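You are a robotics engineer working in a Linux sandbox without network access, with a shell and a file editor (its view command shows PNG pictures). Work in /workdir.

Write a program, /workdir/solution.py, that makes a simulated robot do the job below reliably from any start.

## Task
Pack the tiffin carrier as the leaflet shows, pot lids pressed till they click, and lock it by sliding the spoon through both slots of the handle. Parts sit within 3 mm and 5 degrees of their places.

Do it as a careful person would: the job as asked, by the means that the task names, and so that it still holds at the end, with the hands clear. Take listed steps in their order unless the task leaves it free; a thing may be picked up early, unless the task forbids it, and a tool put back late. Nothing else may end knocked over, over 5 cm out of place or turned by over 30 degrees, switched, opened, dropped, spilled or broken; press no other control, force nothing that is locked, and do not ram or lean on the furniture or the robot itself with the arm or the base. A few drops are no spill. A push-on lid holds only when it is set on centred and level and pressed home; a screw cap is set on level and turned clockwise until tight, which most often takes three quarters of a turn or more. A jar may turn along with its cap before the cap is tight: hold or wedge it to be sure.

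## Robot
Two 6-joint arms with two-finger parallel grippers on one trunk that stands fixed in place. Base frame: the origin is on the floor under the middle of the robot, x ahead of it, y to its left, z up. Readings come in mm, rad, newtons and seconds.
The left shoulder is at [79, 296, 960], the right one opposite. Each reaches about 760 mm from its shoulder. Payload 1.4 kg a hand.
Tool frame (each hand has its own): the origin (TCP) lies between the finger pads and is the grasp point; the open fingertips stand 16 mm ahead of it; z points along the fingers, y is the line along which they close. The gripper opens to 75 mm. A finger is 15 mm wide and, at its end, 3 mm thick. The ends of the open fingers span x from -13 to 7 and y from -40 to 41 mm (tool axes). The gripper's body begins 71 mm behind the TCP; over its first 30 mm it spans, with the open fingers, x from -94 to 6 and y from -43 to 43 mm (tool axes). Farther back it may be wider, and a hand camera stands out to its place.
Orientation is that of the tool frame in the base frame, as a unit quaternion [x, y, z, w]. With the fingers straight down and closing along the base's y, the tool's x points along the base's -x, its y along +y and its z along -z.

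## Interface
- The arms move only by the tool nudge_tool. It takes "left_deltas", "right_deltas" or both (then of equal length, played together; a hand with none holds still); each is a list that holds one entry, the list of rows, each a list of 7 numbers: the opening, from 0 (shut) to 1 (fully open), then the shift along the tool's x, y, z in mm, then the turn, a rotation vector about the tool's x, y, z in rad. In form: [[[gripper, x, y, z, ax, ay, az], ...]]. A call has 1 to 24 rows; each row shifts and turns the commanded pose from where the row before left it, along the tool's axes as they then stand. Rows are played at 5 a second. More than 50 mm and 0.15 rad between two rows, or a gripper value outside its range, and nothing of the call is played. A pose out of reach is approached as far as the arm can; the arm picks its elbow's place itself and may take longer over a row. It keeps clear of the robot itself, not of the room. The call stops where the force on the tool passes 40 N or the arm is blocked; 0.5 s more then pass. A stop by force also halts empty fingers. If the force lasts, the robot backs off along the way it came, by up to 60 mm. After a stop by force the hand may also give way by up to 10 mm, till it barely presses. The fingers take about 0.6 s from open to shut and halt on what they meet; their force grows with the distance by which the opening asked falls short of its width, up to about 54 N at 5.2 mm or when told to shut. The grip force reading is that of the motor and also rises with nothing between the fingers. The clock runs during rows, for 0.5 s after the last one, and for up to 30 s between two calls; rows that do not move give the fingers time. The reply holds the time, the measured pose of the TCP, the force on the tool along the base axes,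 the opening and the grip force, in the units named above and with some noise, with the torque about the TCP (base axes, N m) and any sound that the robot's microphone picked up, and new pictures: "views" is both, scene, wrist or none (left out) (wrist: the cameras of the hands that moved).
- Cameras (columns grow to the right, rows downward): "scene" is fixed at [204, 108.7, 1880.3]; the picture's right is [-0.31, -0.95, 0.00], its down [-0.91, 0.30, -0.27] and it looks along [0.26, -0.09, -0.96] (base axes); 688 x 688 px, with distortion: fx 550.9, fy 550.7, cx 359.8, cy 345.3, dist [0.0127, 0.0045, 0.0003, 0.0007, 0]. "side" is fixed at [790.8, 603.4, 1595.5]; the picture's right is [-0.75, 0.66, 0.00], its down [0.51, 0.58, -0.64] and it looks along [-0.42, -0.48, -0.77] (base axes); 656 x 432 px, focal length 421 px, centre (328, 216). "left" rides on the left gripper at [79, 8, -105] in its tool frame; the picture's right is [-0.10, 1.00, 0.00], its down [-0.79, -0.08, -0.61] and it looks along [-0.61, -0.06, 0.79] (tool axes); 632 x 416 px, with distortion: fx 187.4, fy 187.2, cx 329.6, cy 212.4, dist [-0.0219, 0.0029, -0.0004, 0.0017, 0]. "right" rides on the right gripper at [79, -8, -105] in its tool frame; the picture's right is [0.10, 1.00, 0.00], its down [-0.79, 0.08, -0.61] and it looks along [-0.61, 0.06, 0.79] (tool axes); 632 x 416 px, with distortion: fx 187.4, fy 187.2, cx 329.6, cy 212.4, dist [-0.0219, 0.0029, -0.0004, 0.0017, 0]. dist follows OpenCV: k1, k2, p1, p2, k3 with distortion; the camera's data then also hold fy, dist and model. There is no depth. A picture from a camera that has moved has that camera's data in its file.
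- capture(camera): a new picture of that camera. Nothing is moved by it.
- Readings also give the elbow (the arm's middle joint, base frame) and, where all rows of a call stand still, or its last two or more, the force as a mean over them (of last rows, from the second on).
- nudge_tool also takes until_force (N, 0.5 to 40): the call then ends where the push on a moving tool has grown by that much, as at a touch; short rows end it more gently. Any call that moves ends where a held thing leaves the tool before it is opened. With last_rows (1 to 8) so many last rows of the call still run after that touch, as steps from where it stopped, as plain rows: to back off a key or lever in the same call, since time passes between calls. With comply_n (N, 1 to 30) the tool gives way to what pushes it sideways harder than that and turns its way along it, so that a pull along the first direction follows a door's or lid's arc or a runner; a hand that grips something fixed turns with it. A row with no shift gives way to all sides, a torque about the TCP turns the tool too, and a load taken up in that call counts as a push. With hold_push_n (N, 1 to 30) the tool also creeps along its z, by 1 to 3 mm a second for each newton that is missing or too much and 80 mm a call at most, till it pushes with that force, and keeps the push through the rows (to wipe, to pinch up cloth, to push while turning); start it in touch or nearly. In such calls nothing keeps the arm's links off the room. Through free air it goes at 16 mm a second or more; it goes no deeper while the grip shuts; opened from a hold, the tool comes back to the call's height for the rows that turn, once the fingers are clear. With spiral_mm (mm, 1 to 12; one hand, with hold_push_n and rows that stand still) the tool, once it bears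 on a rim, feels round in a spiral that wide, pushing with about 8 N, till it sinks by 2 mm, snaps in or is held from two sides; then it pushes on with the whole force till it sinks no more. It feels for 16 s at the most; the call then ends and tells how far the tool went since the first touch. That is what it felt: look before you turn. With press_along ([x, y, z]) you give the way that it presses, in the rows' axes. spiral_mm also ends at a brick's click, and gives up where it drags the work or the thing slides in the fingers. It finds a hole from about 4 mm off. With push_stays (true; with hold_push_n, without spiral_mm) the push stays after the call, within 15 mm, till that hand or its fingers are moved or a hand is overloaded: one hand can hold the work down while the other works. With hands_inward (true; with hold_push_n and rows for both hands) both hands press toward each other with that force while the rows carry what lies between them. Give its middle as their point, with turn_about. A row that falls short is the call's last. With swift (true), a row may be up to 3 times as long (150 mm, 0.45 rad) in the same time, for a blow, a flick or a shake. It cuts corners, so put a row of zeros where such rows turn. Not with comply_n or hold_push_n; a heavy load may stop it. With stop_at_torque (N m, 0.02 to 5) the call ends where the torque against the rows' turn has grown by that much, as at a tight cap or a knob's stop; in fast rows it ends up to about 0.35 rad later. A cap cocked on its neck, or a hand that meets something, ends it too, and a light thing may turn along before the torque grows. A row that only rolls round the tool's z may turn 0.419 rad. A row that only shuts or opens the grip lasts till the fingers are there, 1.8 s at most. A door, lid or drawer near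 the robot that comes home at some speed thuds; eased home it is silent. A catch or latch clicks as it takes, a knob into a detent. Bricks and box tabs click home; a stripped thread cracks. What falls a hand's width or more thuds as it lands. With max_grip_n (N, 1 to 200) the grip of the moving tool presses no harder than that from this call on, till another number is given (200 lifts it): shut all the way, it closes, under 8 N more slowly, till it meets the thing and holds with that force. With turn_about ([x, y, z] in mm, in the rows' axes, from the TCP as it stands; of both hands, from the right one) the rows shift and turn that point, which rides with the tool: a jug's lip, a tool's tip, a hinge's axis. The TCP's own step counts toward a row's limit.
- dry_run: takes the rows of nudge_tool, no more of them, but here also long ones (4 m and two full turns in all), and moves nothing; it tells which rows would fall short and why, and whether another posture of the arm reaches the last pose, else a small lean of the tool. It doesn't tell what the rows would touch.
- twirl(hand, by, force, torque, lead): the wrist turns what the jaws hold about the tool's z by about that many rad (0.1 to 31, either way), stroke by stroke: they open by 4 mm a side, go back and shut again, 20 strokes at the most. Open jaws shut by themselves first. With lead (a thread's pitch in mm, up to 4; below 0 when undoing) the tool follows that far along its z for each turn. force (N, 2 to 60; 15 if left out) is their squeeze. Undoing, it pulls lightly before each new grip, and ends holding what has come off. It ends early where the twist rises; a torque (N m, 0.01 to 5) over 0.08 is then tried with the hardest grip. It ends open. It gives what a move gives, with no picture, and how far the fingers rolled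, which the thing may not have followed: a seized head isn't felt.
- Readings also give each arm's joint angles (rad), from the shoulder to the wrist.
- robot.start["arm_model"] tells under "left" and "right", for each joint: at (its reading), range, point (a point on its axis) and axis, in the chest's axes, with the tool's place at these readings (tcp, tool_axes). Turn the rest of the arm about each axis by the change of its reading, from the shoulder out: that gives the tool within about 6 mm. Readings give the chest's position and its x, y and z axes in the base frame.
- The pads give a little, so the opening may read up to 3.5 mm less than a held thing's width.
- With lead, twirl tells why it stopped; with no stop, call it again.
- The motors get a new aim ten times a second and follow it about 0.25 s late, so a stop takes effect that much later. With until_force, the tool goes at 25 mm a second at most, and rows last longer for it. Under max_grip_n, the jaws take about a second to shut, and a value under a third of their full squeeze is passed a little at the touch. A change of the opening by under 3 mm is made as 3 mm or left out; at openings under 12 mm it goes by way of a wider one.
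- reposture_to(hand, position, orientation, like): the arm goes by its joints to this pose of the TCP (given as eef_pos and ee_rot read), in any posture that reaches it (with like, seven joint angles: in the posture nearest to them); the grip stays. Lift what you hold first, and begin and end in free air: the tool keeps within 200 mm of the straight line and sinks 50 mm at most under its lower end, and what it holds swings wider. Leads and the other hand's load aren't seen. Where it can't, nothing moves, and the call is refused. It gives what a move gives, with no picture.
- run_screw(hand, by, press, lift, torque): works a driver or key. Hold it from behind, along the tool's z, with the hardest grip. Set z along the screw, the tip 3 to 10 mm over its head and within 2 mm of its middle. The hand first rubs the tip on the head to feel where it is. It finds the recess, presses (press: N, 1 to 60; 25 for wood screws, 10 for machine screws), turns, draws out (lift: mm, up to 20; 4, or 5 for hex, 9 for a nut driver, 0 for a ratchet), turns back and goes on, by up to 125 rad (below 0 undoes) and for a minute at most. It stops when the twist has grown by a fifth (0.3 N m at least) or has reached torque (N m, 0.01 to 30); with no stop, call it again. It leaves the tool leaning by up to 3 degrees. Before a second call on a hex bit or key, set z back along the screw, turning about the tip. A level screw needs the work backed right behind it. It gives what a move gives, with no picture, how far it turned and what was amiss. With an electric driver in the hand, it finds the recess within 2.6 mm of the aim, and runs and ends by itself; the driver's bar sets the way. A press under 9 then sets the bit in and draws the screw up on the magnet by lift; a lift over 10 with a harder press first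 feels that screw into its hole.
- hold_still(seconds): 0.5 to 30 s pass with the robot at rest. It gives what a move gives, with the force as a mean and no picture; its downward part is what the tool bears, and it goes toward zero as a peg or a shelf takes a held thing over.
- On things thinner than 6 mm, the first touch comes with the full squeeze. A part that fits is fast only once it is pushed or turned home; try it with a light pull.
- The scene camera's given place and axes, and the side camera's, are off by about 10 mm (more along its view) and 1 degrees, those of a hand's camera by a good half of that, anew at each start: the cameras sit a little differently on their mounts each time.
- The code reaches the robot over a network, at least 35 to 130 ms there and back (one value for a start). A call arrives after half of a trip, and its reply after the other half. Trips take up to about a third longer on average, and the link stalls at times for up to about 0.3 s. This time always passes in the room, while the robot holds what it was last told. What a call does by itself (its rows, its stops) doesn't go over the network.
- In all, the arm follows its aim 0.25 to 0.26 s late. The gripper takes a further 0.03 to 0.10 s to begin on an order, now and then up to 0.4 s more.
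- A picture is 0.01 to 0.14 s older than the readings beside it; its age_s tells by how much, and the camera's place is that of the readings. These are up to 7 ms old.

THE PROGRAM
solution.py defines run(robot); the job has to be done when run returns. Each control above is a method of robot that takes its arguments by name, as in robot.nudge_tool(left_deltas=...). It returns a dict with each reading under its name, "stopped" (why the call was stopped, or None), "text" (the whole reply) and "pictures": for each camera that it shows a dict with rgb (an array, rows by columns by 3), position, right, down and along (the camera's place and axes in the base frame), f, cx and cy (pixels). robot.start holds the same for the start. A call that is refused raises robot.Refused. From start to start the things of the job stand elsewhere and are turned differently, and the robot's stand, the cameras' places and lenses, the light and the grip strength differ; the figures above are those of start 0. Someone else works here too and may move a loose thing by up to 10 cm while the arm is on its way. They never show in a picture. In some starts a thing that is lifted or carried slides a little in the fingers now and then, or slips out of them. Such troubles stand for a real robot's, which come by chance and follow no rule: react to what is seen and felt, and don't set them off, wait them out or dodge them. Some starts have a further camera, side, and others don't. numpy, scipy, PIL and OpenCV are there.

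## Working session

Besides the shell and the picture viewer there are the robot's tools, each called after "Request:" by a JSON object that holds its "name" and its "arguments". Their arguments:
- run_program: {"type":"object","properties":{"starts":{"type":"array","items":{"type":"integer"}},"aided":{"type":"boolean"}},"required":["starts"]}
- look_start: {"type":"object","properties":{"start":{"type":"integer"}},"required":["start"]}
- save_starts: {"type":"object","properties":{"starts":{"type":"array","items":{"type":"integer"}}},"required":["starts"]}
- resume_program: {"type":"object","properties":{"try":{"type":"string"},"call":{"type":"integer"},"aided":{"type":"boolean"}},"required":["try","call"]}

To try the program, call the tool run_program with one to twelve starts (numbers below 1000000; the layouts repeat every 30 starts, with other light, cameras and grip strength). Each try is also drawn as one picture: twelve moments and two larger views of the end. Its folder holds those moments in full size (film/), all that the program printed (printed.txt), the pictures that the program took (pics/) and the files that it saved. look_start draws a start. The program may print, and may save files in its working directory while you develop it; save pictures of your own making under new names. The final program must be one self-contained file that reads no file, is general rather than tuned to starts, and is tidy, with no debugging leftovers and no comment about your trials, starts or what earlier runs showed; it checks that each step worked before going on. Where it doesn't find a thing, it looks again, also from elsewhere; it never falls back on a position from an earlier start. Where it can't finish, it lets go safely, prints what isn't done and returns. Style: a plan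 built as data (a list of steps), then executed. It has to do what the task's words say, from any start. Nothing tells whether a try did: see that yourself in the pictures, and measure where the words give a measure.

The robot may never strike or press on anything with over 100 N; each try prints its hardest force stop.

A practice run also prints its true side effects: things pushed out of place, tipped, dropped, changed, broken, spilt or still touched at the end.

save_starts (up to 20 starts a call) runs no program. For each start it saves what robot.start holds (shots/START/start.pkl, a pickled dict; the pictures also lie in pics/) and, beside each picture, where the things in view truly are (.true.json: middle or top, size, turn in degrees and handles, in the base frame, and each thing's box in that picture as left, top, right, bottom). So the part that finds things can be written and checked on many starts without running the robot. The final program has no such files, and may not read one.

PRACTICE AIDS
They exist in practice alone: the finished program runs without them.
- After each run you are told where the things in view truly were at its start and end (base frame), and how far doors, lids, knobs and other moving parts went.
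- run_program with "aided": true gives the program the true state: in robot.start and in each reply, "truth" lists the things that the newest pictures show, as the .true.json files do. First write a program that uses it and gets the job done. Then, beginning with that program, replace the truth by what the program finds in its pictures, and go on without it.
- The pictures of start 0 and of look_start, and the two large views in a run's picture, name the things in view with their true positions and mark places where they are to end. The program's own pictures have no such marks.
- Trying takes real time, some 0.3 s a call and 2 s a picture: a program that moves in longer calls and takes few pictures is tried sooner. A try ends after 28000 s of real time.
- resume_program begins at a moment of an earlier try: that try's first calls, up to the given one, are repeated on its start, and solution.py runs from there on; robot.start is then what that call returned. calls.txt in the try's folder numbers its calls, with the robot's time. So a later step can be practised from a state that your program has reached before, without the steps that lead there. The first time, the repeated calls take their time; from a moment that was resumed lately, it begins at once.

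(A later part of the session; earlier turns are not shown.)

```bash
cd /workdir && cat src/s3*.py src/s4*.py src/s5*.py
```

```text
# ---------------------------------------------------------------- pictures

# Ranges of log(red / green), log(green / blue) and log(brightness / the picture's median).
COLOURS = {
    "blue": ((-2.0, -0.08), (-2.0, -0.04), (-1.0, 2.0)),
    "green": ((-2.0, 0.05), (0.2, 3.0), (-2.0, 0.5)),
    "red": ((0.45, 3.0), (-0.3, 0.65), (-1.5, 0.5)),
    "yellow": ((0.0, 0.5), (0.8, 4.0), (-1.5, 2.0)),
    "chutney": ((0.42, 1.0), (0.12, 0.7), (0.05, 2.0)),
    "orange": ((-0.08, 0.5), (0.33, 1.4), (0.15, 2.0)),
    "white": ((-0.14, 0.17), (-0.12, 0.22), (0.1, 2.0)),
    "steel": ((-0.14, 0.17), (-0.12, 0.22), (-0.6, 2.0)),
    "black": ((-0.15, 0.24), (-0.15, 0.26), (-4.0, 0.2)),
}
DIRECTIONS = 8


def blurred(image, sigma):
    return cv2.GaussianBlur(image, (0, 0), sigma)


def direction_of(normals):
    return np.round(np.arctan2(normals[..., 1], normals[..., 0]) * DIRECTIONS / np.pi).astype(int) % DIRECTIONS


def edge_maps(tone):
    """For each direction of the normal, a map of how clearly an edge runs through each pixel."""
    dx, dy = (cv2.Sobel(tone, cv2.CV_32F, *order, scale=1 / 8) for order in ((1, 0), (0, 1)))
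    xx, yy, xy = (np.einsum("ijc,ijc->ij", a, b) for a, b in ((dx, dx), (dy, dy), (dx, dy)))
    power = np.hypot(xx - yy, 2 * xy)
    angle = 0.5 * np.arctan2(2 * xy, xx - yy)
    rows, columns = np.indices(power.shape, np.float32)
    clear = power / (power + 25)
    for step in -1, 1:
        clear *= power >= cv2.remap(power, columns + step * np.cos(angle), rows + step * np.sin(angle), cv2.INTER_LINEAR)
    return np.array([clear * np.maximum(2.5 * np.cos(2 * (angle - k * np.pi / DIRECTIONS)) - 1.5, 0)
                     for k in range(DIRECTIONS)], np.float32)


def spread_out(maps, sigma):
    """Edge maps that reach about sigma pixels, and in which mere clutter counts for nothing."""
    return np.array([(blurred(m, sigma) - blurred(m, 3 * sigma)) * 3.7 * sigma for m in maps])


class Picture:
    """One camera's picture with its lens. `pose` is where the camera is taken to be."""

    def __init__(self, data):
        rgb = np.asarray(data["rgb"])[..., :3].astype(np.float32)
        self.height, self.width = rgb.shape[:2]
        self.focal = np.array([data["f"], data.get("fy", data["f"])], float)
        self.centre = np.array([data["cx"], data["cy"]], float) - 0.5
        self.dist = np.array(data.get("dist", np.zeros(5)), float)
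        u, _, v = np.linalg.svd(np.array([data["right"], data["down"], data["along"]], float).T)
        self.pose = pose(data["position"], u @ v)
        self.tone = blurred(np.sqrt((rgb + 12) * 160), 0.6)
        red, green, blue = np.moveaxis(np.log(blurred(rgb, 0.7) + 6), 2, 0)
        bright = np.maximum(red, np.maximum(green, blue))
        self.hues = np.dstack([red - green, green - blue, bright - np.median(bright)])
        self.free = np.ones(rgb.shape[:2], np.float32)
        self.maps = {}

    def project(self, points):
        """Pixels of points in the world."""
        local = (points - self.pose[:3, 3]) @ self.pose[:3, :3]
        depth = np.maximum(local[..., 2], 1e-3)
        x, y = local[..., 0] / depth, local[..., 1] / depth
        k1, k2, p1, p2, k3 = self.dist
        r = np.minimum(x * x + y * y, 6.0)
        scale = 1 + r * (k1 + r * (k2 + r * k3))
        return np.stack([x * scale + 2 * p1 * x * y + p2 * (r + 2 * x * x),
                         y * scale + 2 * p2 * x * y + p1 * (r + 2 * y * y)], -1) * self.focal + self.centre

    def flow(self, points):
        """How the pixels of points move under a small twist of the points, as (point, 2, 6)."""
        pixels = self.project(points)
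        slopes = np.stack([(self.project(points + 0.01 * axis) - pixels) * 100 for axis in (X, Y, Z)], -1)
        return np.concatenate([slopes, np.cross(points[:, None], slopes)], -1)

    def sample(self, image, pixels):
        flat = np.clip(pixels.reshape(-1, 2), -99, 9999).astype(np.float32)
        padded = np.resize(flat, (len(flat) // 256 + 1, 256, 2))
        values = cv2.remap(image, padded, None, cv2.INTER_LINEAR, borderMode=cv2.BORDER_REPLICATE)
        return values.reshape((-1,) + image.shape[2:])[:len(flat)].reshape(pixels.shape[:-1] + image.shape[2:])

    def block_out(self, hulls):
        """Marks the picture's border and what convex bodies cover as showing nothing else."""
        covered = np.pad(np.zeros((self.height - 2, self.width - 2), np.uint8), 1, constant_values=1)
        for corners in hulls:
            cv2.fillConvexPoly(covered, cv2.convexHull(np.round(self.project(corners)).astype(np.int32)), 1)
        self.free = 1 - cv2.dilate(covered, np.ones((5, 5))).astype(np.float32)

    def shows(self, points):
        return self.sample(self.free, self.project(points)) > 0.5

    def likeness(self, colour, pixels):
        """How well the picture has that colour at the pixels, from 0 to 1."""
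        low, high = np.array(COLOURS[colour], np.float32).T
        hues = self.sample(self.hues, pixels)
        return np.clip(0.5 + np.minimum(hues - low, high - hues).min(-1) / 0.16, 0, 1)

    def edge_score(self, pixels, normals, sigma):
        """How near the pixels lie to edges that have these normals."""
        if sigma not in self.maps:
            if None not in self.maps:
                self.maps[None] = edge_maps(self.tone)
            self.maps[sigma] = spread_out(self.maps[None], sigma)
        columns = np.clip(np.round(pixels[..., 0]).astype(int), 0, self.width - 1)
        rows = np.clip(np.round(pixels[..., 1]).astype(int), 0, self.height - 1)
        return self.maps[sigma][direction_of(normals), rows, columns]

    def edges_across(self, pixels, normals, reach):
        """Offsets of the edges that cross each normal within reach, and how clear each is (0 to 1)."""
        steps = np.arange(-reach - 1.0, reach + 1.01, 0.5)
        along = normals[:, ::-1] * [1, -1]
        grid = (pixels[:, None, None] + steps[None, :, None, None] * normals[:, None, None]
                + np.array([-1.7, 0, 1.7])[None, None, :, None] * along[:, None, None])
        tone = self.sample(self.tone, grid)
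        slope = tone[:, 2:] - tone[:, :-2]
        size = np.linalg.norm(slope[:, :, 0] + slope[:, :, 1] + slope[:, :, 2], axis=-1) / 3
        clear = np.maximum(size - 0.4 * np.linalg.norm(slope[:, :, 0] - slope[:, :, 2], axis=-1), 0)[:, 1:-1]
        before, at, after = size[:, :-2], size[:, 1:-1], size[:, 2:]
        peak = (at > before) & (at >= after)
        offsets = steps[2:-2] + peak * 0.25 * (after - before) / np.maximum(2 * at - before - after, 1e-6)
        return offsets, peak * clear ** 2 / (clear ** 2 + 25) * (0.5 + 0.5 * clear / (clear + 15))


# ---------------------------------------------------------------- the arms' kinematics

class Linkage:
    """Closed-form kinematics of an arm: a turning base, three links in one plane and a two-axis wrist."""

    PLATE_EDGE = 112, -66
    STIFFNESS = 1000 * np.array([300, 400, 380, 17, 17, 17])

    def __init__(self, model, chest):
        joints = np.linalg.norm(model["axis"], axis=1) > 0.5
        points, axes = np.array(model["point"])[joints] + chest, unit(np.array(model["axis"])[joints])
        tool = pose(np.array(model["tcp"]) + chest, Rotation.from_matrix(np.array(model["tool_axes"]).T).as_matrix())
        centre = points[5] + axes[5] * ((points[4] - points[5]) @ axes[5])
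        self.wrist = carry(inverse(tool), centre)
        self.base = np.r_[points[0, :2], points[1, 2]]
        self.lengths = np.linalg.norm(np.diff([self.base, *points[1:4], centre], axis=0), axis=1)
        angles, _, own_axes = self.posture(tool)
        signs = np.sign(dot(axes, own_axes))
        travel = (np.array(model["range"]) - np.array(model["at"])[:, None])[joints]
        self.limits = np.sort(angles[:, None] + signs[:, None] * travel, axis=1)

    def posture(self, tool):
        """Angles, points and axes of the six joints for a pose of the tool, or for a stack of poses."""
        offset, upper, fore, last = self.lengths
        centre, x, z = carry(tool, self.wrist), tool[..., :3, 0], tool[..., :3, 2]
        out = unit((centre - self.base) * [1, 1, 0])
        side = np.cross(Z, out)
        link = unit(z - side * dot(z, side)[..., None])
        bend_axis = np.cross(link, side)
        shoulder, wrist = self.base + offset * out, centre - last * link
        reach, rise = dot(wrist - shoulder, out), (wrist - shoulder)[..., 2]
        span = np.hypot(reach, rise)
        first = np.arctan2(rise, reach) + np.arccos(np.clip((upper ** 2 + span ** 2 - fore ** 2) / (2 * upper * span), -1, 1))
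        second = np.arctan2(rise - upper * np.sin(first), reach - upper * np.cos(first))
        third = np.arctan2(dot(link, out), -link[..., 2]) - np.pi / 2
        elbow = shoulder + upper * (np.cos(first)[..., None] * out + np.sin(first)[..., None] * Z)
        angles = [np.arctan2(out[..., 1], out[..., 0]), -first, first - second, second - third,
                  np.arcsin(np.clip(dot(z, side), -1, 1)), np.arctan2(dot(np.cross(x, bend_axis), z), -dot(x, bend_axis))]
        return (np.stack(angles, -1), np.stack([self.base + 0 * out, shoulder, elbow, wrist, centre, centre], -2),
                np.stack([Z + 0 * out, side, side, side, bend_axis, z], -2))

    def room(self, tool):
        """How many degrees a pose leaves to the nearest limit; negative where it can't be reached."""
        angles, points, _ = self.posture(tool)
        spare = np.degrees(np.minimum(angles - self.limits[:, 0], self.limits[:, 1] - angles))
        span = np.linalg.norm(points[..., 3, :] - points[..., 1, :], axis=-1)
        stretch = (self.lengths[1] + self.lengths[2] - span - 4) / 2
        fold = (np.linalg.norm((points[..., 3, :] - self.base)[..., :2], axis=-1) - 130) / 2
        return np.min([spare[..., [0, 1, 3, 5]].min(-1), spare[..., 4] - 12, stretch, fold, self.off_mount(tool) / 2], axis=0)

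    def off_mount(self, tool):
        """How far the gripper stays from the plate that carries the arms, and from the arm's own shoulder."""
        places = carry(tool, EXTREMITIES[:, :3]) - self.base
        beyond = places[..., ::2] - self.PLATE_EDGE
        plate = np.linalg.norm(np.maximum(beyond, 0), axis=-1) + np.minimum(beyond.max(-1), 0)
        return (np.minimum(plate, np.linalg.norm(places[..., :2], axis=-1) - 62) - EXTREMITIES[:, 3]).min(-1)

    def balls(self, tools):
        """Points with radii that cover the wrist's motors and the forearm, for a stack of poses."""
        _, points, axes = self.posture(tools)
        elbow, wrist, centre = points[:, 2], points[:, 3], points[:, 4]
        balls = [(centre + along * axes[:, 4], 40) for along in (0, 20, 40, 60)] + [(wrist, 48)]
        balls += [(wrist + part * (elbow - wrist), 40) for part in (0.15, 0.3, 0.45, 0.6)]
        return np.stack([np.c_[place, np.full(len(place), radius)] for place, radius in balls], 1)

    def exerting(self, tool, force):
        """The command under which the soft joints make the tool, held fast at its pose, exert a force."""
        _, points, axes = self.posture(tool)
        bends = axes * (dot(axes, np.cross(tool[:3, 3] - points, force)) / self.STIFFNESS)[:, None]
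        for point, bend in zip(points[::-1], bends[::-1]):
            tool = pose(point) @ from_vector(np.r_[0, 0, 0, bend]) @ pose(-point) @ tool
        return tool

    # How far the arm may differ from its readings: base shift and tilt, joint zeros, sag, link lengths.
    ERROR_SIZES = np.r_[20, 20, 8, 0.003, 0.003, 0.025, 0.015, 0.02, 0.04, 0.03, 0.03, 0.012, 0.012, 0.04, 0.04, 2, 2]

    def error_modes(self, tool):
        """What each kind of error does to the wrist's centre, as small motions in the tool's axes."""
        _, points, axes = self.posture(tool)
        weight = carry(tool, self.wrist + 60 * Z)[..., None, :]
        sags = axes * dot(axes, np.cross(weight - points, -Z))[..., None] / 300
        none, links = 0 * axes, unit(np.diff(points[..., 1:4, :], axis=-2))
        turns = np.concatenate([none[..., :3, :], none[..., :2, :] + [X, Y], axes, sags[..., 1:5, :], 0 * links], -2)
        shifts = np.cross(turns, points[..., 5:, :] - points[..., [0] * 5 + [0, 1, 2, 3, 4, 5, 1, 2, 3, 4, 0, 0], :])
        shifts[..., :3, :], shifts[..., -2:, :] = np.eye(3), links
        return np.swapaxes(np.concatenate([shifts @ tool[..., :3, :3], turns @ tool[..., :3, :3]], -1), -1, -2)


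# ---------------------------------------------------------------- where things truly are

def doubt(across, up, tilt, yaw):
    """Standard deviations of a pose, from mm and degrees."""
    return np.r_[across, across, up, np.radians([tilt, tilt, yaw])]


class Belief:
    """The joint uncertainty of all estimated poses (a Kalman filter's covariance)."""

    def __init__(self):
        self.covariance = np.zeros((0, 0))
        self.nodes = []

    def enter(self, node, sizes):
        start = len(self.covariance)
        self.covariance = np.pad(self.covariance, (0, len(sizes)))
        self.nodes.append(node)
        node.slot = slice(start, start + len(sizes))
        self.loosen(node, np.diag(sizes))

    def loosen(self, node, motions, keep=1.0):
        """Keeps that share of a node's error and adds a fresh one, made of the motions in a matrix's columns."""
        self.covariance[node.slot] *= keep
        self.covariance[:, node.slot] *= keep
        self.covariance[node.slot, node.slot] += motions @ motions.T

    def correct(self, change):
        for node in self.nodes:
            node.correct(change[node.slot])

    def jacobian(self, node):
        """How a node twists in the world with each of the estimated numbers."""
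        result = np.zeros((6, len(self.covariance)))
        while node is not None:
            result[:, node.slot] = node.twists()
            node = node.parent
        return result


class Node:
    """A frame whose pose in its parent is estimated."""

    def __init__(self, belief, parent, local, sizes):
        self.parent, self.local = parent, local
        belief.enter(self, sizes)

    @property
    def pose(self):
        return self.local if self.parent is None else self.parent.pose @ self.local

    def twists(self):
        return adjoint(self.pose)

    def correct(self, change):
        self.local = self.local @ from_vector(change)

    def rides_on(self, other):
        return self is other or (self.parent is not None and self.parent.rides_on(other))


class Flange(Node):
    """Where an arm's tool stands, going by its reading and by the errors learned of that arm."""

    def __init__(self, belief, linkage, reading):
        self.linkage, self.errors = linkage, np.zeros(len(linkage.ERROR_SIZES))
        super().__init__(belief, None, reading, linkage.ERROR_SIZES)
        self.read(reading)

    def read(self, reading):
        self.reading, self.modes = reading, self.linkage.error_modes(reading)
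        self.correct(0)

    def offset(self, modes):
        centre = pose(self.linkage.wrist)
        return centre @ from_vector(modes @ self.errors) @ inverse(centre)

    def correct(self, change):
        self.errors = self.errors + change
        self.local = self.reading @ self.offset(self.modes)

    def twists(self):
        return adjoint(self.reading @ pose(self.linkage.wrist)) @ self.modes

    def reading_for(self, target):
        """The reading at which the tool truly stands at the target."""
        reading = target @ inverse(self.offset(self.modes))
        for _ in range(2):
            reading = target @ inverse(self.offset(self.linkage.error_modes(reading)))
        return reading


class Body(Node):
    """A node with a shape. After a look, `seen` is the length of its edges in view, `support` how well they fit."""

    def __init__(self, belief, name, shape, parent=None):
        super().__init__(belief, parent, np.eye(4), np.zeros(6))
        self.shape, self.seen, self.support, self.colour = shape, 0.0, 0.0, None
        self.belief, self.name = belief, name

    def loosen(self, sizes, keep=1.0):
        self.belief.loosen(self, np.diag(sizes * self.shape.shown), keep)

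    def may_have_moved(self, factor):
        """Allows for what can happen to the body between two looks, times a factor."""
        if self.parent is None:
            self.loosen(min(factor, max(3, self.shape.radius / 5)) * doubt(1.5, 0.1, 0.1, 1.5))
        elif isinstance(self.parent, Body):
            self.loosen(factor * doubt(0.3, 0.1, 0.1, 0.2))
        elif self.shape.globes:
            self.belief.loosen(self, factor * adjoint(inverse(self.local))[:, :3] * [0.7, 0.2, 0.7])
        else:
            in_the_jaws = adjoint(inverse(self.local)) * np.r_[1, 0.4, 1, np.radians([1, 2, 1])]
            self.belief.loosen(self, factor * self.shape.shown[:, None] * in_the_jaws)

    def settle(self, parent, frame, sizes):
        """Takes the body to be at that pose in the world, and to ride on the parent from now on."""
        self.parent, self.local = parent, frame if parent is None else inverse(parent.pose) @ frame
        self.loosen(sizes, keep=0)

    def shows_well(self):
        return self.seen > 40 and self.support > 0.28 and (self.colour is None or self.colour > 0.35)

    def is_missing(self):
        """Whether the last picture had a good view of a loose body's place and showed nothing of it there."""
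        is_loose = self.parent is None and self.shape.radius > 0
        return is_loose and self.seen > 110 and self.support < 0.15 and (self.colour is None or self.colour < 0.3)

    def solids(self):
        frame = self.pose
        return [solid.placed(frame) for solid in self.shape.solids]


class Sighting:
    """Brings the belief into line with the edges in one picture."""

    EDGE_WEIGHT = 0.35
    LEAST_SUPPORT = 0.22

    def __init__(self, belief, picture, camera, bodies, fingers=None):
        self.belief, self.picture, self.camera = belief, picture, camera
        self.bodies, self.fingers = bodies + [fingers] * (fingers is not None), fingers
        self.change = np.zeros(len(belief.covariance))
        self.random = np.random.default_rng(0)
        self.edges = {}

    def apply(self, change):
        self.belief.correct(change)
        self.change += change
        self.picture.pose = self.camera.pose

    def pick_edges(self):
        """Keeps, of each body, the edge points that the camera can see."""
        self.picture.pose = self.camera.pose
        eye = self.picture.pose[:3, 3]
        solids = [solid for body in self.bodies for solid in body.solids()]
        outlines = [body.shape.outline(carry(inverse(body.pose), eye)) for body in self.bodies]
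        owner = np.concatenate([np.full(len(points), k) for k, (points, _) in enumerate(outlines)])
        points = np.concatenate([carry(body.pose, points) for body, (points, _) in zip(self.bodies, outlines)])
        shown = self.picture.shows(points) | np.array([body is self.fingers for body in self.bodies])[owner]
        shown[shown] = ~hidden_by(solids, eye, points[shown])
        self.edges = {body: (points[shown[owner == k]], spans[shown[owner == k]])
                      for k, (body, (points, spans)) in enumerate(zip(self.bodies, outlines))
                      if shown[owner == k].sum() >= 6}
        return solids

    def linearise(self, body):
        """Pixels, normals and weights of a body's edge points, their flow, and the twist that drives it."""
        points, spans = self.edges[body]
        frame = body.pose
        points = carry(frame, points)
        flow = self.picture.flow(points)
        tangents = np.einsum("nij,nj->ni", flow[..., :3], spans @ frame[:3, :3].T)
        weights = np.minimum(np.linalg.norm(tangents, axis=1) / 3, 1)
        twist = self.belief.jacobian(body) - self.belief.jacobian(self.camera)
        return self.picture.project(points), unit(tangents[:, ::-1] * [1, -1]), weights, flow, twist

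    def search(self, bodies, covariance):
        """Tries many poses of the bodies within their doubt and moves to the best. Returns the doubt left."""
        parts = [self.linearise(body) for body in bodies if body in self.edges]
        if not parts:
            return covariance
        pixels, normals, weights = (np.concatenate([part[k] for part in parts]) for k in range(3))
        slopes = np.concatenate([flow @ twist for *_, flow, twist in parts])
        chosen = np.searchsorted(np.cumsum(weights), np.linspace(0.01, 0.999, 300) * weights.sum())
        pixels, normals, slopes = pixels[chosen], normals[chosen], slopes[chosen]
        flat = slopes.reshape(2 * len(chosen), -1)
        values, vectors = np.linalg.eigh(covariance)
        root = vectors * np.sqrt(np.maximum(values, 0))
        _, sizes, ways = np.linalg.svd(flat @ root, full_matrices=False)
        modes, sizes = root @ ways[:6].T, sizes[:6] / np.sqrt(len(chosen)) + 1e-6
        if sizes[0] < 0.7:
            return covariance
        moves, best, width = (flat @ modes).T, np.zeros((1, 6)), np.full(6, 1.4)
        for sigma in [s for s in (8, 4, 2) if s < sizes[0]] + [1, 1]:
            tries = best[self.random.integers(len(best), size=1500)] + self.random.normal(size=(1500, 6)) * width
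            tries[:len(best)], tries[-1] = best, 0
            scores = self.picture.edge_score(pixels + (tries @ moves).reshape(len(tries), -1, 2), normals, sigma)
            merit = scores.mean(1) - dot(tries, tries) * 0.15 / (weights.sum() + 10)
            best, width = tries[np.argsort(-merit)[:20]], np.minimum(0.7, 0.5 * sigma / sizes)
        self.apply(modes @ best[0])
        return covariance - (modes * (sizes ** 2 / (sizes ** 2 + 0.1))) @ modes.T

    def refine(self, bodies, sigmas):
        """Draws the bodies' edges to the nearest ones in the picture. Returns the covariance after that."""
        prior = posterior = self.belief.covariance
        bodies = [body for body in bodies if body in self.edges]
        for sigma in sigmas if bodies else ():
            information, pull = np.zeros_like(prior), np.zeros(len(prior))
            for body in bodies:
                pixels, normals, weights, flow, twist = self.linearise(body)
                offsets, clear = self.picture.edges_across(pixels, normals, int(2.5 * sigma + 1))
                near = clear * np.exp(-0.5 * (offsets / sigma) ** 2)
                total = near.sum(1)
                trust = weights * np.minimum(total, 1) * total / (total + 0.15)
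                body.seen, body.support = 3 * weights.sum(), trust.sum() / weights.sum()
                slopes = np.einsum("ni,nij->nj", normals, flow)
                trusted = slopes.T * trust * self.EDGE_WEIGHT
                information += twist.T @ (trusted @ slopes) @ twist
                pull += twist.T @ (trusted @ (dot(near, offsets) / np.maximum(total, 1e-9)))
            posterior = np.linalg.solve(np.eye(len(prior)) + prior @ information, prior)
            self.apply(posterior @ (pull + information @ self.change) - self.change)
        return (posterior + posterior.T) / 2

    def judge_colours(self, solids):
        for body in self.bodies:
            spots = carry(body.pose, body.shape.spots)
            spots = spots[self.picture.shows(spots) & ~hidden_by(solids, self.picture.pose[:3, 3], spots)]
            enough = len(spots) >= 3 and body.shape.colour != "steel"
            body.colour = self.picture.likeness(body.shape.colour, self.picture.project(spots)).mean() if enough else None

    def run(self, groups):
        """Each group of bodies is first searched for as one. Bodies that don't fit are left as they were."""
        for body in self.bodies:
            body.seen = body.support = 0.0
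        left = self.belief.covariance
        self.pick_edges()
        for group in groups:
            left = self.search(group, left)
        self.pick_edges()
        for body in sorted(self.edges, key=lambda body: -len(self.edges[body][0])):
            left = self.search([body], left)
        self.refine(self.bodies, (1.3, 1.0))
        solids = self.pick_edges()
        self.refine(self.bodies, (0.9, 0.7, 0.7))
        self.judge_colours(solids)
        fitting = [body for body in self.edges if body.support > self.LEAST_SUPPORT]
        if fitting:
            self.belief.covariance = self.refine(fitting, (0.7, 0.7, 0.7))
        else:
            self.apply(-self.change.copy())
```

```bash
cd /workdir && cat src/s6*.py src/s7*.py src/s8*.py
```

```text
# ---------------------------------------------------------------- finding things on the table

class Search:
    """Scores a shape at every place and heading on a patch of the table, in several pictures at once."""

    CELL, LEVEL, BORDER = 3.0, 4.0, 75
    TANGENTS = np.r_[[turn(Z, k * 180 / DIRECTIONS)[:3, 0] for k in range(DIRECTIONS)], [Z]]

    def __init__(self, pictures, low, high, height):
        margin = self.BORDER * self.CELL
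        xs, ys = (np.arange(low[k] - margin, high[k] + margin, self.CELL) for k in (0, 1))
        self.cells = np.stack(np.meshgrid(xs, ys, [height], indexing="ij"), -1)[:, :, 0].astype(np.float32)
        self.places = self.window(self.cells, (0, 0))
        self.pictures, self.views, self.layers, self.found = pictures, {}, {}, {}

    def window(self, image, offset):
        i, j = self.BORDER + np.clip(np.round(np.asarray(offset[:2]) / self.CELL).astype(int), -self.BORDER, self.BORDER)
        return image[i:i + image.shape[0] - 2 * self.BORDER, j:j + image.shape[1] - 2 * self.BORDER]

    def view(self, picture, level):
        """The cells' pixels at a height, their slopes along x, y and z, and how well the picture shows them."""
        if (picture, level) not in self.views:
            pixels, above = (picture.project(self.cells + (level * self.LEVEL + z) * Z).astype(np.float32) for z in (0, 1))
            slopes = np.stack([*np.gradient(pixels, self.CELL, axis=(0, 1)), above - pixels], -1)
            area = np.abs(slopes[..., 0, 0] * slopes[..., 1, 1] - slopes[..., 0, 1] * slopes[..., 1, 0])
            self.views[picture, level] = pixels, slopes, picture.sample(picture.free, pixels) * np.minimum(4 * area, 1)
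        return self.views[picture, level]

    def layer(self, level, sought):
        """How clearly a colour, or an edge along one of TANGENTS, shows at a height over each cell."""
        if (level, sought) not in self.layers:
            total = count = 0
            for picture in self.pictures:
                pixels, slopes, shown = self.view(picture, level)
                if sought in COLOURS:
                    value = picture.likeness(sought, pixels)
                else:
                    tangents = sum(slopes[..., k] * float(part) for k, part in enumerate(self.TANGENTS[sought]) if part)
                    value = picture.edge_score(pixels, tangents[..., ::-1] * np.float32([1, -1]), 1.5)
                total, count = total + value * shown, count + shown
            self.layers[level, sought] = total / (count + 1)
        return self.layers[level, sought]

    def scores(self, shape):
        """For each place, the best score among the poses in which the shape may rest, and which pose has it."""
        eye = np.array([1, 2, 3000.0])
        points, spans = shape.outline(eye)
        shown = np.flatnonzero(~hidden_by(shape.solids, eye, points))
        shown = shown[np.linspace(0, len(shown) - 1, min(len(shown), 90)).astype(int)]
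        best, which = np.full(self.places.shape[:2], -9.0), np.zeros(self.places.shape[:2], int)
        for k, rest in enumerate(shape.rests):
            ways = np.abs(unit(spans[shown]) @ rest[:3, :3].T @ self.TANGENTS.T)
            marks = [(point, way.argmax(), 1 / len(shown)) for point, way in zip(carry(rest, points[shown]), ways)
                     if way.max() > 0.92]
            for spots, weight in (shape.spots, 0.5), (shape.around, -0.4):
                marks += [(spot, shape.colour, weight / len(spots)) for spot in carry(rest, spots)]
            score = sum(self.window(self.layer(round(point[2] / self.LEVEL), sought), point) * np.float32(weight)
                        for point, sought, weight in marks)
            which[score > best], best = k, np.maximum(score, best)
        return best, which

    def best(self, shape, is_free):
        """The likeliest pose of a shape among the places that are free, or None."""
        if shape not in self.found:
            self.found[shape] = self.scores(shape)
        scores, which = self.found[shape]
        order = np.argsort(-scores, axis=None)[:5000]
        places = self.places.reshape(-1, 3)[order].astype(float)
        free = is_free(places)
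        return moved(shape.rests[which.flat[order[free.argmax()]]], places[free.argmax()]) if free.any() else None


# ---------------------------------------------------------------- the arms

class Setback(Exception):
    """A step did not go as planned. `lost` are the things that are not where they were taken to be."""

    def __init__(self, reason, lost=()):
        super().__init__(reason)
        self.lost = list(lost)


class Arm:
    """Moves one hand to true poses, making up for the arm's known errors and for its friction."""

    WIDEST, NEAR = 75.0, 3.5
    PLAY = doubt(0.6, 0.6, 0.15, 0.15)
    MOUNT = np.r_[3.3, 3.3, 8, np.radians([0.37] * 3)]

    def __init__(self, robot, belief, side):
        start = robot.start
        self.robot, self.belief, self.side, self.sign = robot, belief, side, 1 if side == "left" else -1
        self.linkage = Linkage(start["arm_model"][side], np.array(start["chest position"]))
        self.command, self.bias = self.reading_in(start), np.zeros(6)
        self.flange = Flange(belief, self.linkage, self.command)
        self.hand = Node(belief, self.flange, np.eye(4), self.PLAY)
        mount = inverse(self.command) @ Picture(start["pictures"][side]).pose
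        self.camera = Node(belief, self.hand, mount, self.MOUNT)
        self.fingers = Body(belief, "fingers", None, self.hand)
        self.gap, self.opening = start[side + "_finger_gap"], self.WIDEST
        self.force, self.load, self.sounds = np.zeros(3), None, []

    @property
    def pose(self):
        return self.hand.pose

    def reading_in(self, reply):
        return pose(reply[self.side + "_eef_pos"], Rotation.from_quat(reply[self.side + "_ee_rot"]).as_matrix())

    def read(self, reply):
        reading = self.reading_in(reply)
        distance, angle = apart(self.flange.reading, reading)
        keep = np.exp(-distance / 150 - angle / 30)
        self.hand.local = from_vector(keep * to_vector(self.hand.local))
        self.belief.loosen(self.hand, np.diag(self.PLAY) * np.sqrt(1 - keep ** 2), keep)
        self.flange.read(reading)
        self.gap = reply[self.side + "_finger_gap"]
        self.force = np.array(reply[self.side + "_wrist_force"], float)
        if reply.get("heard"):
            self.sounds.append(str(reply["heard"]))

    def room(self, targets):
        """How many degrees true poses of the tool leave to the arm's limits."""
        return self.linkage.room(targets @ inverse(self.flange.offset(self.linkage.error_modes(targets))))

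    def aim(self, target):
        """The command that brings the tool to a true pose."""
        reading = self.flange.reading_for(target @ inverse(self.hand.local))
        return moved(reading, self.bias[:3]) @ from_vector(np.r_[0, 0, 0, self.bias[3:]])

    def miss(self, target):
        """What the tool lacks to a true pose: a shift in the world's axes and a turn in its own."""
        return np.r_[target[:3, 3] - self.pose[:3, 3], to_vector(inverse(self.pose) @ target)[3:]]

    def play(self, commands, **options):
        """Runs through commanded poses. A stop by the robot is a setback."""
        for first in range(0, len(commands), 24):
            poses = [self.command, *commands[first:first + 24]]
            rows = [[self.opening / self.WIDEST, *to_vector(inverse(a) @ b).tolist()] for a, b in zip(poses, poses[1:])]
            reply = self.robot.nudge_tool(**{self.side + "_deltas": [rows]}, **options)
            self.command = poses[-1]
            self.read(reply)
            short = [key for key in reply if "out of reach" in key]
            if reply["stopped"] or short:
                self.command = self.flange.reading
                raise Setback(f"the {self.side} arm was stopped: {reply['stopped'] or short[0]}")

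    def slide(self, command):
        self.play(between(self.command, command, 14, 4))

    def go(self, corners):
        """Moves through free air along straight lines, with a rest at each corner."""
        commands, start, step = [], self.pose, 32 if self.load else 45
        for corner in corners:
            for target in between(start, corner, step, step / 5.6):
                previous = commands[-1] if commands else self.command
                commands += list(between(previous, self.aim(target), 49, 8.4))
            commands, start = commands + commands[-1:], corner
        self.play(commands[:-1])
        self.bias += 0.5 * self.miss(corners[-1])

    def error(self, target, way=0 * Z):
        """How far the fingers and their load are from a pose; a miss along the way counts half."""
        points = np.r_[ring(25, 0), carry(self.load.local, self.load.shape.points[::8])] if self.load else ring(25, 0)
        misses = carry(target, points) - carry(self.pose, points)
        return np.sqrt(np.mean(dot(misses, misses) - 0.75 * (misses @ way) ** 2))

    def is_blocked(self, way):
        return (self.command - self.flange.reading)[:3, 3] @ way > 4 and -self.force @ way > 7

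    def creep(self, target, tolerance, leg=50, give=np.inf):
        """Moves straight to a pose and corrects what friction leaves. Tells whether it got there.

        It eases off where the force rises, or where something holds the hand back by more than `give`.
        """
        way = unit(self.miss(target)[:3]) * (np.linalg.norm(self.miss(target)[:3]) > 3)
        points, bias = list(between(self.pose, target, leg, 20)), self.bias.copy()
        for k, point in enumerate(points + [target] * 3):
            self.slide(self.aim(point))
            if self.is_blocked(way) or np.linalg.norm((self.bias - bias + self.miss(point))[:3]) > give:
                error, self.bias = self.error(target), bias
                self.slide(self.aim(self.pose))
                return error < self.NEAR
            self.bias += 0.7 * self.miss(point)
            if k >= len(points) - 1 and self.error(target, way) < tolerance:
                return True
        return self.error(target) < self.NEAR

    def press_down(self):
        """Presses straight down, harder each time till something clicks, and eases off. Tells whether it clicked."""
        def clicked():
            return any(word in sound for sound in self.sounds for word in ("snap", "click"))

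        start = self.command
        for force in range(0, 36, 5):
            if clicked() or self.force[2] > 28:
                break
            self.slide(self.linkage.exerting(moved(start, -5 * Z), -force * Z))
        self.slide(start)
        return clicked()

    def set_gap(self, opening, force=200):
        self.opening = float(min(opening, self.WIDEST))
        self.play([self.command] * (1 if opening else 2), max_grip_n=force)

    def hulls(self):
        """The convex pieces of the gripper that its camera sees."""
        pieces = [cuts[k:k + 2].reshape(-1, 3) for cuts in finger_cuts(self.gap) for k in range(len(cuts) - 1)]
        return [carry(self.pose, corners) for corners in pieces + [PALM, MOTOR]]

    def viewpoint(self, place, farthest):
        """A pose above all things from which the camera sees a place on the table."""
        way = (place - self.linkage.base)[:2]
        distance = np.clip(np.linalg.norm(way) - 80, 220, farthest)
        heading = np.degrees(np.arctan2(way[1], way[0]))
        return pose((*(self.linkage.base[:2] + distance * unit(way)), TABLE_HEIGHT + 250)) @ pointing(heading, distance / 10 - 20)

    def parking(self):
        return self.viewpoint(self.linkage.base + [80, 200 * self.sign, 0], 220)


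# ---------------------------------------------------------------- the table and what stands on it

TABLE_HEIGHT = 759.0
WITHIN_REACH = (200, -660), (780, 660)

# The things, in the order in which they are sought, and how many there are of each.
THINGS = [("leaflet", leaflet_shape(), 1), ("pot lid", pot_lid_shape(), 3), ("spoon", spoon_shape(), 1),
          ("carrier lid", lid_shape(), 1), ("red tin", tin_shape("red"), 1), ("green tin", tin_shape("green"), 1),
          ("yellow tin", tin_shape("yellow"), 1), ("frame", frame_shape(), 1),
          ("pot", pot_shape(), 3), ("white laddoo", laddoo_shape("white"), 2), ("roll", roll_shape(), 3),
          ("orange laddoo", laddoo_shape("orange"), 2), ("handle", handle_shape(), 1), ("divider", divider_shape(), 1)]


class World:
    """All that the program knows of the things, the hands and the cameras."""

    def __init__(self, robot):
        self.robot, self.belief = robot, Belief()
        self.arms = [Arm(robot, self.belief, side) for side in ("left", "right")]
        self.bodies = [Body(self.belief, name, shape) for name, shape, count in THINGS for _ in range(count)]
        self.scene = Node(self.belief, None, Picture(robot.start["pictures"]["scene"]).pose,
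                          np.r_[10, 10, 20, np.radians([1, 1, 1])])

    def __getitem__(self, name):
        return next(body for body in self.bodies if body.name == name)

    def solids(self, without=None):
        return [solid for body in self.bodies if not body.rides_on(without) for solid in body.solids()]

    def fit(self, body):
        """How well the last picture showed a body, with what rides on it, where it is taken to be."""
        riders = [other for other in self.bodies if other.rides_on(body)]
        return sum(other.seen * other.support for other in riders) / max(sum(other.seen for other in riders), 40)

    def take_picture(self, arm=None):
        name = arm.side if arm else "scene"
        picture = Picture(self.robot.capture(camera=name)["pictures"][name])
        picture.pose = (arm.camera if arm else self.scene).pose
        picture.block_out(arm.hulls() if arm else [])
        return picture

    def sight(self, picture, arm=None):
        """Corrects all estimates by a picture of an arm's camera, or of the scene camera."""
        if arm is None:
            return Sighting(self.belief, picture, self.scene, self.bodies).run([self.bodies])
        arm.fingers.shape = gripper_shape(arm.gap, arm.sign)
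        standing = [body for body in self.bodies if body is not arm.load]
        return Sighting(self.belief, picture, arm.camera, self.bodies, arm.fingers).run([[arm.fingers], standing])

    def look(self, arm):
        picture = self.take_picture(arm)
        self.sight(picture, arm)
        return picture

    def locate(self, sought, pictures):
        """Puts things where the pictures show them best on the table, clear of all the others."""
        search = Search(pictures, *WITHIN_REACH, TABLE_HEIGHT)
        known = [body for body in self.bodies if body not in sought and body.parent is None]

        def is_free(places):
            solids = [solid for other in self.bodies if any(map(other.rides_on, known)) for solid in other.solids()]
            raised = places + 10 * Z
            free = np.any([p.shows(raised) & ~hidden_by(solids, p.pose[:3, 3], raised) for p in pictures], axis=0)
            for other in known:
                local = carry(inverse(other.pose), places)
                free &= np.hypot(local[:, 0], local[:, 1]) > other.shape.radius + body.shape.radius
                free &= (local[:, 0] < 100) | (other.name != "leaflet")
            return free

        for body in sorted(sought, key=self.bodies.index):
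            frame = search.best(body.shape, is_free)
            if frame is None:
                raise Setback(f"the {body.name} is nowhere to be seen", sought)
            body.settle(None, frame, doubt(4, 0.3, 0.3, 4) if tilt_of(frame) < 1 else doubt(4, 4, 6, 0))
            known.append(body)

    def tell_tins_apart(self, tins, pictures):
        """The tins differ in the colour of their bands."""
        solids = self.solids()

        def votes(colour, tin):
            spots = carry(tin.pose, TIN_BAND)
            return sum(picture.likeness(colour, picture.project(spots))
                       @ (picture.shows(spots) & ~hidden_by(solids, picture.pose[:3, 3], spots)) for picture in pictures)

        order = max(permutations(tins), key=lambda order: sum(votes(a.name.split()[0], b) for a, b in zip(tins, order)))
        for tin, frame in zip(tins, [tin.pose for tin in order]):
            tin.local = frame

    def find_heading(self, body, pictures):
        """Turns a nearly round body to where its lugs, rings or straps show best."""
        def fit(frame, picture):
            eye = carry(inverse(frame), picture.pose[:3, 3])
            points, spans = body.shape.outline(eye)
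            shown = picture.shows(carry(frame, points)) & ~hidden_by(body.shape.solids, eye, points)
            pixels, ahead = (picture.project(carry(frame, p[shown])) for p in (points, points + spans))
            tangents = ahead - pixels
            return picture.edge_score(pixels, tangents[:, ::-1] * [1, -1], 1) @ np.minimum(np.linalg.norm(tangents, axis=1), 4)

        turns = headings(3, 360 / len(body.shape.turns))
        best = max(turns, key=lambda way: sum(fit(body.pose @ way, picture) for picture in pictures))
        if abs(yaw_of(best)) > 4:
            body.settle(body.parent, body.pose @ best, doubt(2, 0.3, 0.3, 2))
        return abs(yaw_of(best))

    def glance(self, arm, place, farthest):
        """A parked hand goes out to look at a place, and comes back."""
        arm.go([arm.viewpoint(place, farthest)])
        picture = self.look(arm)
        arm.go([arm.parking()])
        return picture

    def survey(self, sought):
        """With the arms parked, finds things in the scene's picture and has the hands' cameras bear that out."""
        pictures, doubtful = [self.take_picture()], sought
        laden = {body.parent for body in self.bodies}
        for farthest in (300, 470, 400, 470, 350) if sought else ():
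            for body in laden.intersection(doubtful):
                body.loosen(doubt(15, 0.3, 0.3, 8))
            self.locate([body for body in doubtful if body not in laden], pictures)
            self.sight(pictures[0])
            for arm in self.arms:
                own = [body.pose[:3, 3] for body in doubtful if arm.sign * body.pose[1, 3] >= 0]
                if own:
                    pictures.append(self.glance(arm, np.mean(own, 0) if farthest == 300 else own[0], farthest))
                    doubtful = [body for body in doubtful if not body.shows_well()]
            if not doubtful:
                break
        self.tell_tins_apart([body for body in sought if body.name.endswith("tin")], pictures)
        for body in sought:
            if body.name.endswith(("tin", "frame")) and body not in laden:
                self.find_heading(body, pictures)


# ---------------------------------------------------------------- planning

AMPLE = 25.0


def clearance(arm, tools, gap, solids, load=None):
    """For a stack of the tool's poses, how far the arm and its load stay from solids and from the table."""
    own = gripper_balls(gap) if load is None else np.r_[gripper_balls(gap), load]
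    wrist = arm.linkage.balls(tools)
    points = np.concatenate([carry(tools, own[:, :3]), wrist[..., :3]], 1).reshape(-1, 3).astype(np.float32)
    radii = np.tile(np.r_[own[:, 3], wrist[0, :, 3]], len(tools)).astype(np.float32)
    x, y, z = np.ascontiguousarray(points.T)
    least = np.minimum(2 * (z - radii - TABLE_HEIGHT) + 2, AMPLE)
    lowest = (z - radii).min()
    for solid in solids:
        centre, half = solid.bounds
        if centre[2] + half[2] + AMPLE < lowest:
            continue
        near = np.flatnonzero(np.abs(y - np.float32(centre[1])) - radii < half[1] + AMPLE)
        for column, k in (z, 2), (x, 0):
            near = near[np.abs(column[near] - centre[k]) - radii[near] < half[k] + AMPLE]
        if len(near):
            least[near] = np.minimum(least[near], solid.distance(points[near]) - radii[near])
    return least.reshape(len(tools), -1).min(1)


def drawn_back(tools, distance):
    """The tool, moved up as steeply as it can while its pads slide along what lies between them."""
    across = tools[..., :3, 1]
    return moved(tools, distance * unit(Z - across * across[..., 2:]))


def strain(arm, paths, gap, solids, wanted):
    """How near each path, a row of the tool's poses, comes to the arm's limits and to obstacles."""
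    flat = paths.reshape((-1,) + paths.shape[-3:])
    room = np.full(len(flat), -1.0)
    likely = np.flatnonzero(arm.linkage.room(flat[:, 0]) > -25)
    room[likely] = arm.room(flat[likely]).min(1)
    cost, reached = np.full(len(flat), np.inf), np.flatnonzero(room > 1.5)
    if len(reached):
        clear = clearance(arm, flat[reached].reshape(-1, 4, 4), gap, solids).reshape(len(reached), -1).min(1)
        cost[reached] = 10 * np.exp(-room[reached] / 4) + 10 * np.exp(-np.maximum(clear, -4) / wanted)
    return cost.reshape(paths.shape[:-3])


def waypoints(start, goal, count, level):
    """Poses through which a way may lead: some beside each end, and more between the two."""
    random, nodes = np.random.default_rng(count), [start, goal]
    for end in start, goal:
        backward = unit(-end[:3, 2] * [1, 1, 0] + 0.3 * end[:3, 0] * [1, 1, 0])
        nodes += [moved(end, way * far + Z * up)
                  for way, far in ((X, 0), *product((-X, backward), (50, 110, 180))) for up in (0, 40, 100)][1:]
    for end in [start, goal] * count:
        place = start[:3, 3] + random.random() * (goal - start)[:3, 3] + random.uniform((-180, -60, 0), (20, 60, 130))
        axes = turn(Z, random.uniform(-100, 100)) @ end if level else pointing(*random.uniform((-60, 10), (60, 40)))
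        nodes.append(pose(place, axes[:3, :3]))
        step = random.random() * random.uniform((-170, -80, -10, -50), (20, 80, 90, 50))
        nodes.append(pose(end[:3, 3] + step[:3], (turn(Z, step[3]) @ end)[:3, :3]))
    return np.array(nodes)


def cheapest_legs(costs):
    """The cost and the legs of the cheapest path from node 0 to node 1."""
    total, previous = dijkstra(costs, indices=0, return_predecessors=True)
    legs = [(previous[1], 1)]
    while legs[0][0] > 0:
        legs.insert(0, (previous[legs[0][0]], legs[0][0]))
    return total[1], legs


def route(arm, goal, solids):
    """The corners of a clear way to a goal, each with the least clearance on the way to it. A load stays level.

    Legs are checked only as the cheapest path comes to use them; those that pass where one was blocked are tried later.
    """
    load = arm.load and np.concatenate([solid.placed(arm.load.local).balls() for solid in arm.load.shape.solids])
    for count in 25, 60, 100:
        nodes = waypoints(arm.pose, goal, count, level=arm.load is not None)
        clear = clearance(arm, nodes, arm.gap, solids, load)
        least = min(4, clear[0] - 1, clear[1] - 1)
        nodes = nodes[(np.arange(len(nodes)) < 2) | (clear > least + 3) & (arm.room(nodes) > 3)]
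        spans = nodes[None, :, :3, 3] - nodes[:, None, :3, 3]
        cosine = (np.einsum("aij,bij->ab", nodes[:, :3, :3], nodes[:, :3, :3]) - 1) / 2
        costs = np.linalg.norm(spans, axis=-1) + 60 * np.arccos(np.clip(cosine, -1, 1)) + 50
        suspect, margins, best, lowest = np.zeros_like(costs), np.full_like(costs, np.nan), None, np.inf
        for turn_number in range(8 * count):
            total, legs = cheapest_legs(costs + suspect * np.isnan(margins))
            if total >= 0.97 * lowest or best and turn_number > 80:
                break
            for a, b in [leg for leg in legs[::-1] if np.isnan(margins[leg])]:
                steps = between(nodes[a], nodes[b], 12, 4)
                room = arm.room(steps)
                clear = clearance(arm, steps, arm.gap, solids, load) if room.min() > 0.5 else room - 99
                margins[a, b] = clear.min()
                costs[a, b] += 150 * np.exp(-clear / 5).sum() if clear.min() > least else np.inf
                if clear.min() < 12:
                    spot = steps[clear.argmin(), :3, 3] - nodes[:, None, :3, 3]
                    along = np.clip(dot(spot, spans) / (dot(spans, spans) + 1), 0, 1)
                    suspect += 40 * (np.linalg.norm(along[..., None] * spans - spot, axis=-1) < 35)
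                if clear.min() <= least:
                    break
            if sum(costs[leg] for leg in legs) < lowest:
                best, lowest = [(nodes[b], margins[a, b]) for a, b in legs], sum(costs[leg] for leg in legs)
        if best:
            return best
    raise Setback(f"the {arm.side} arm finds no clear way")
```

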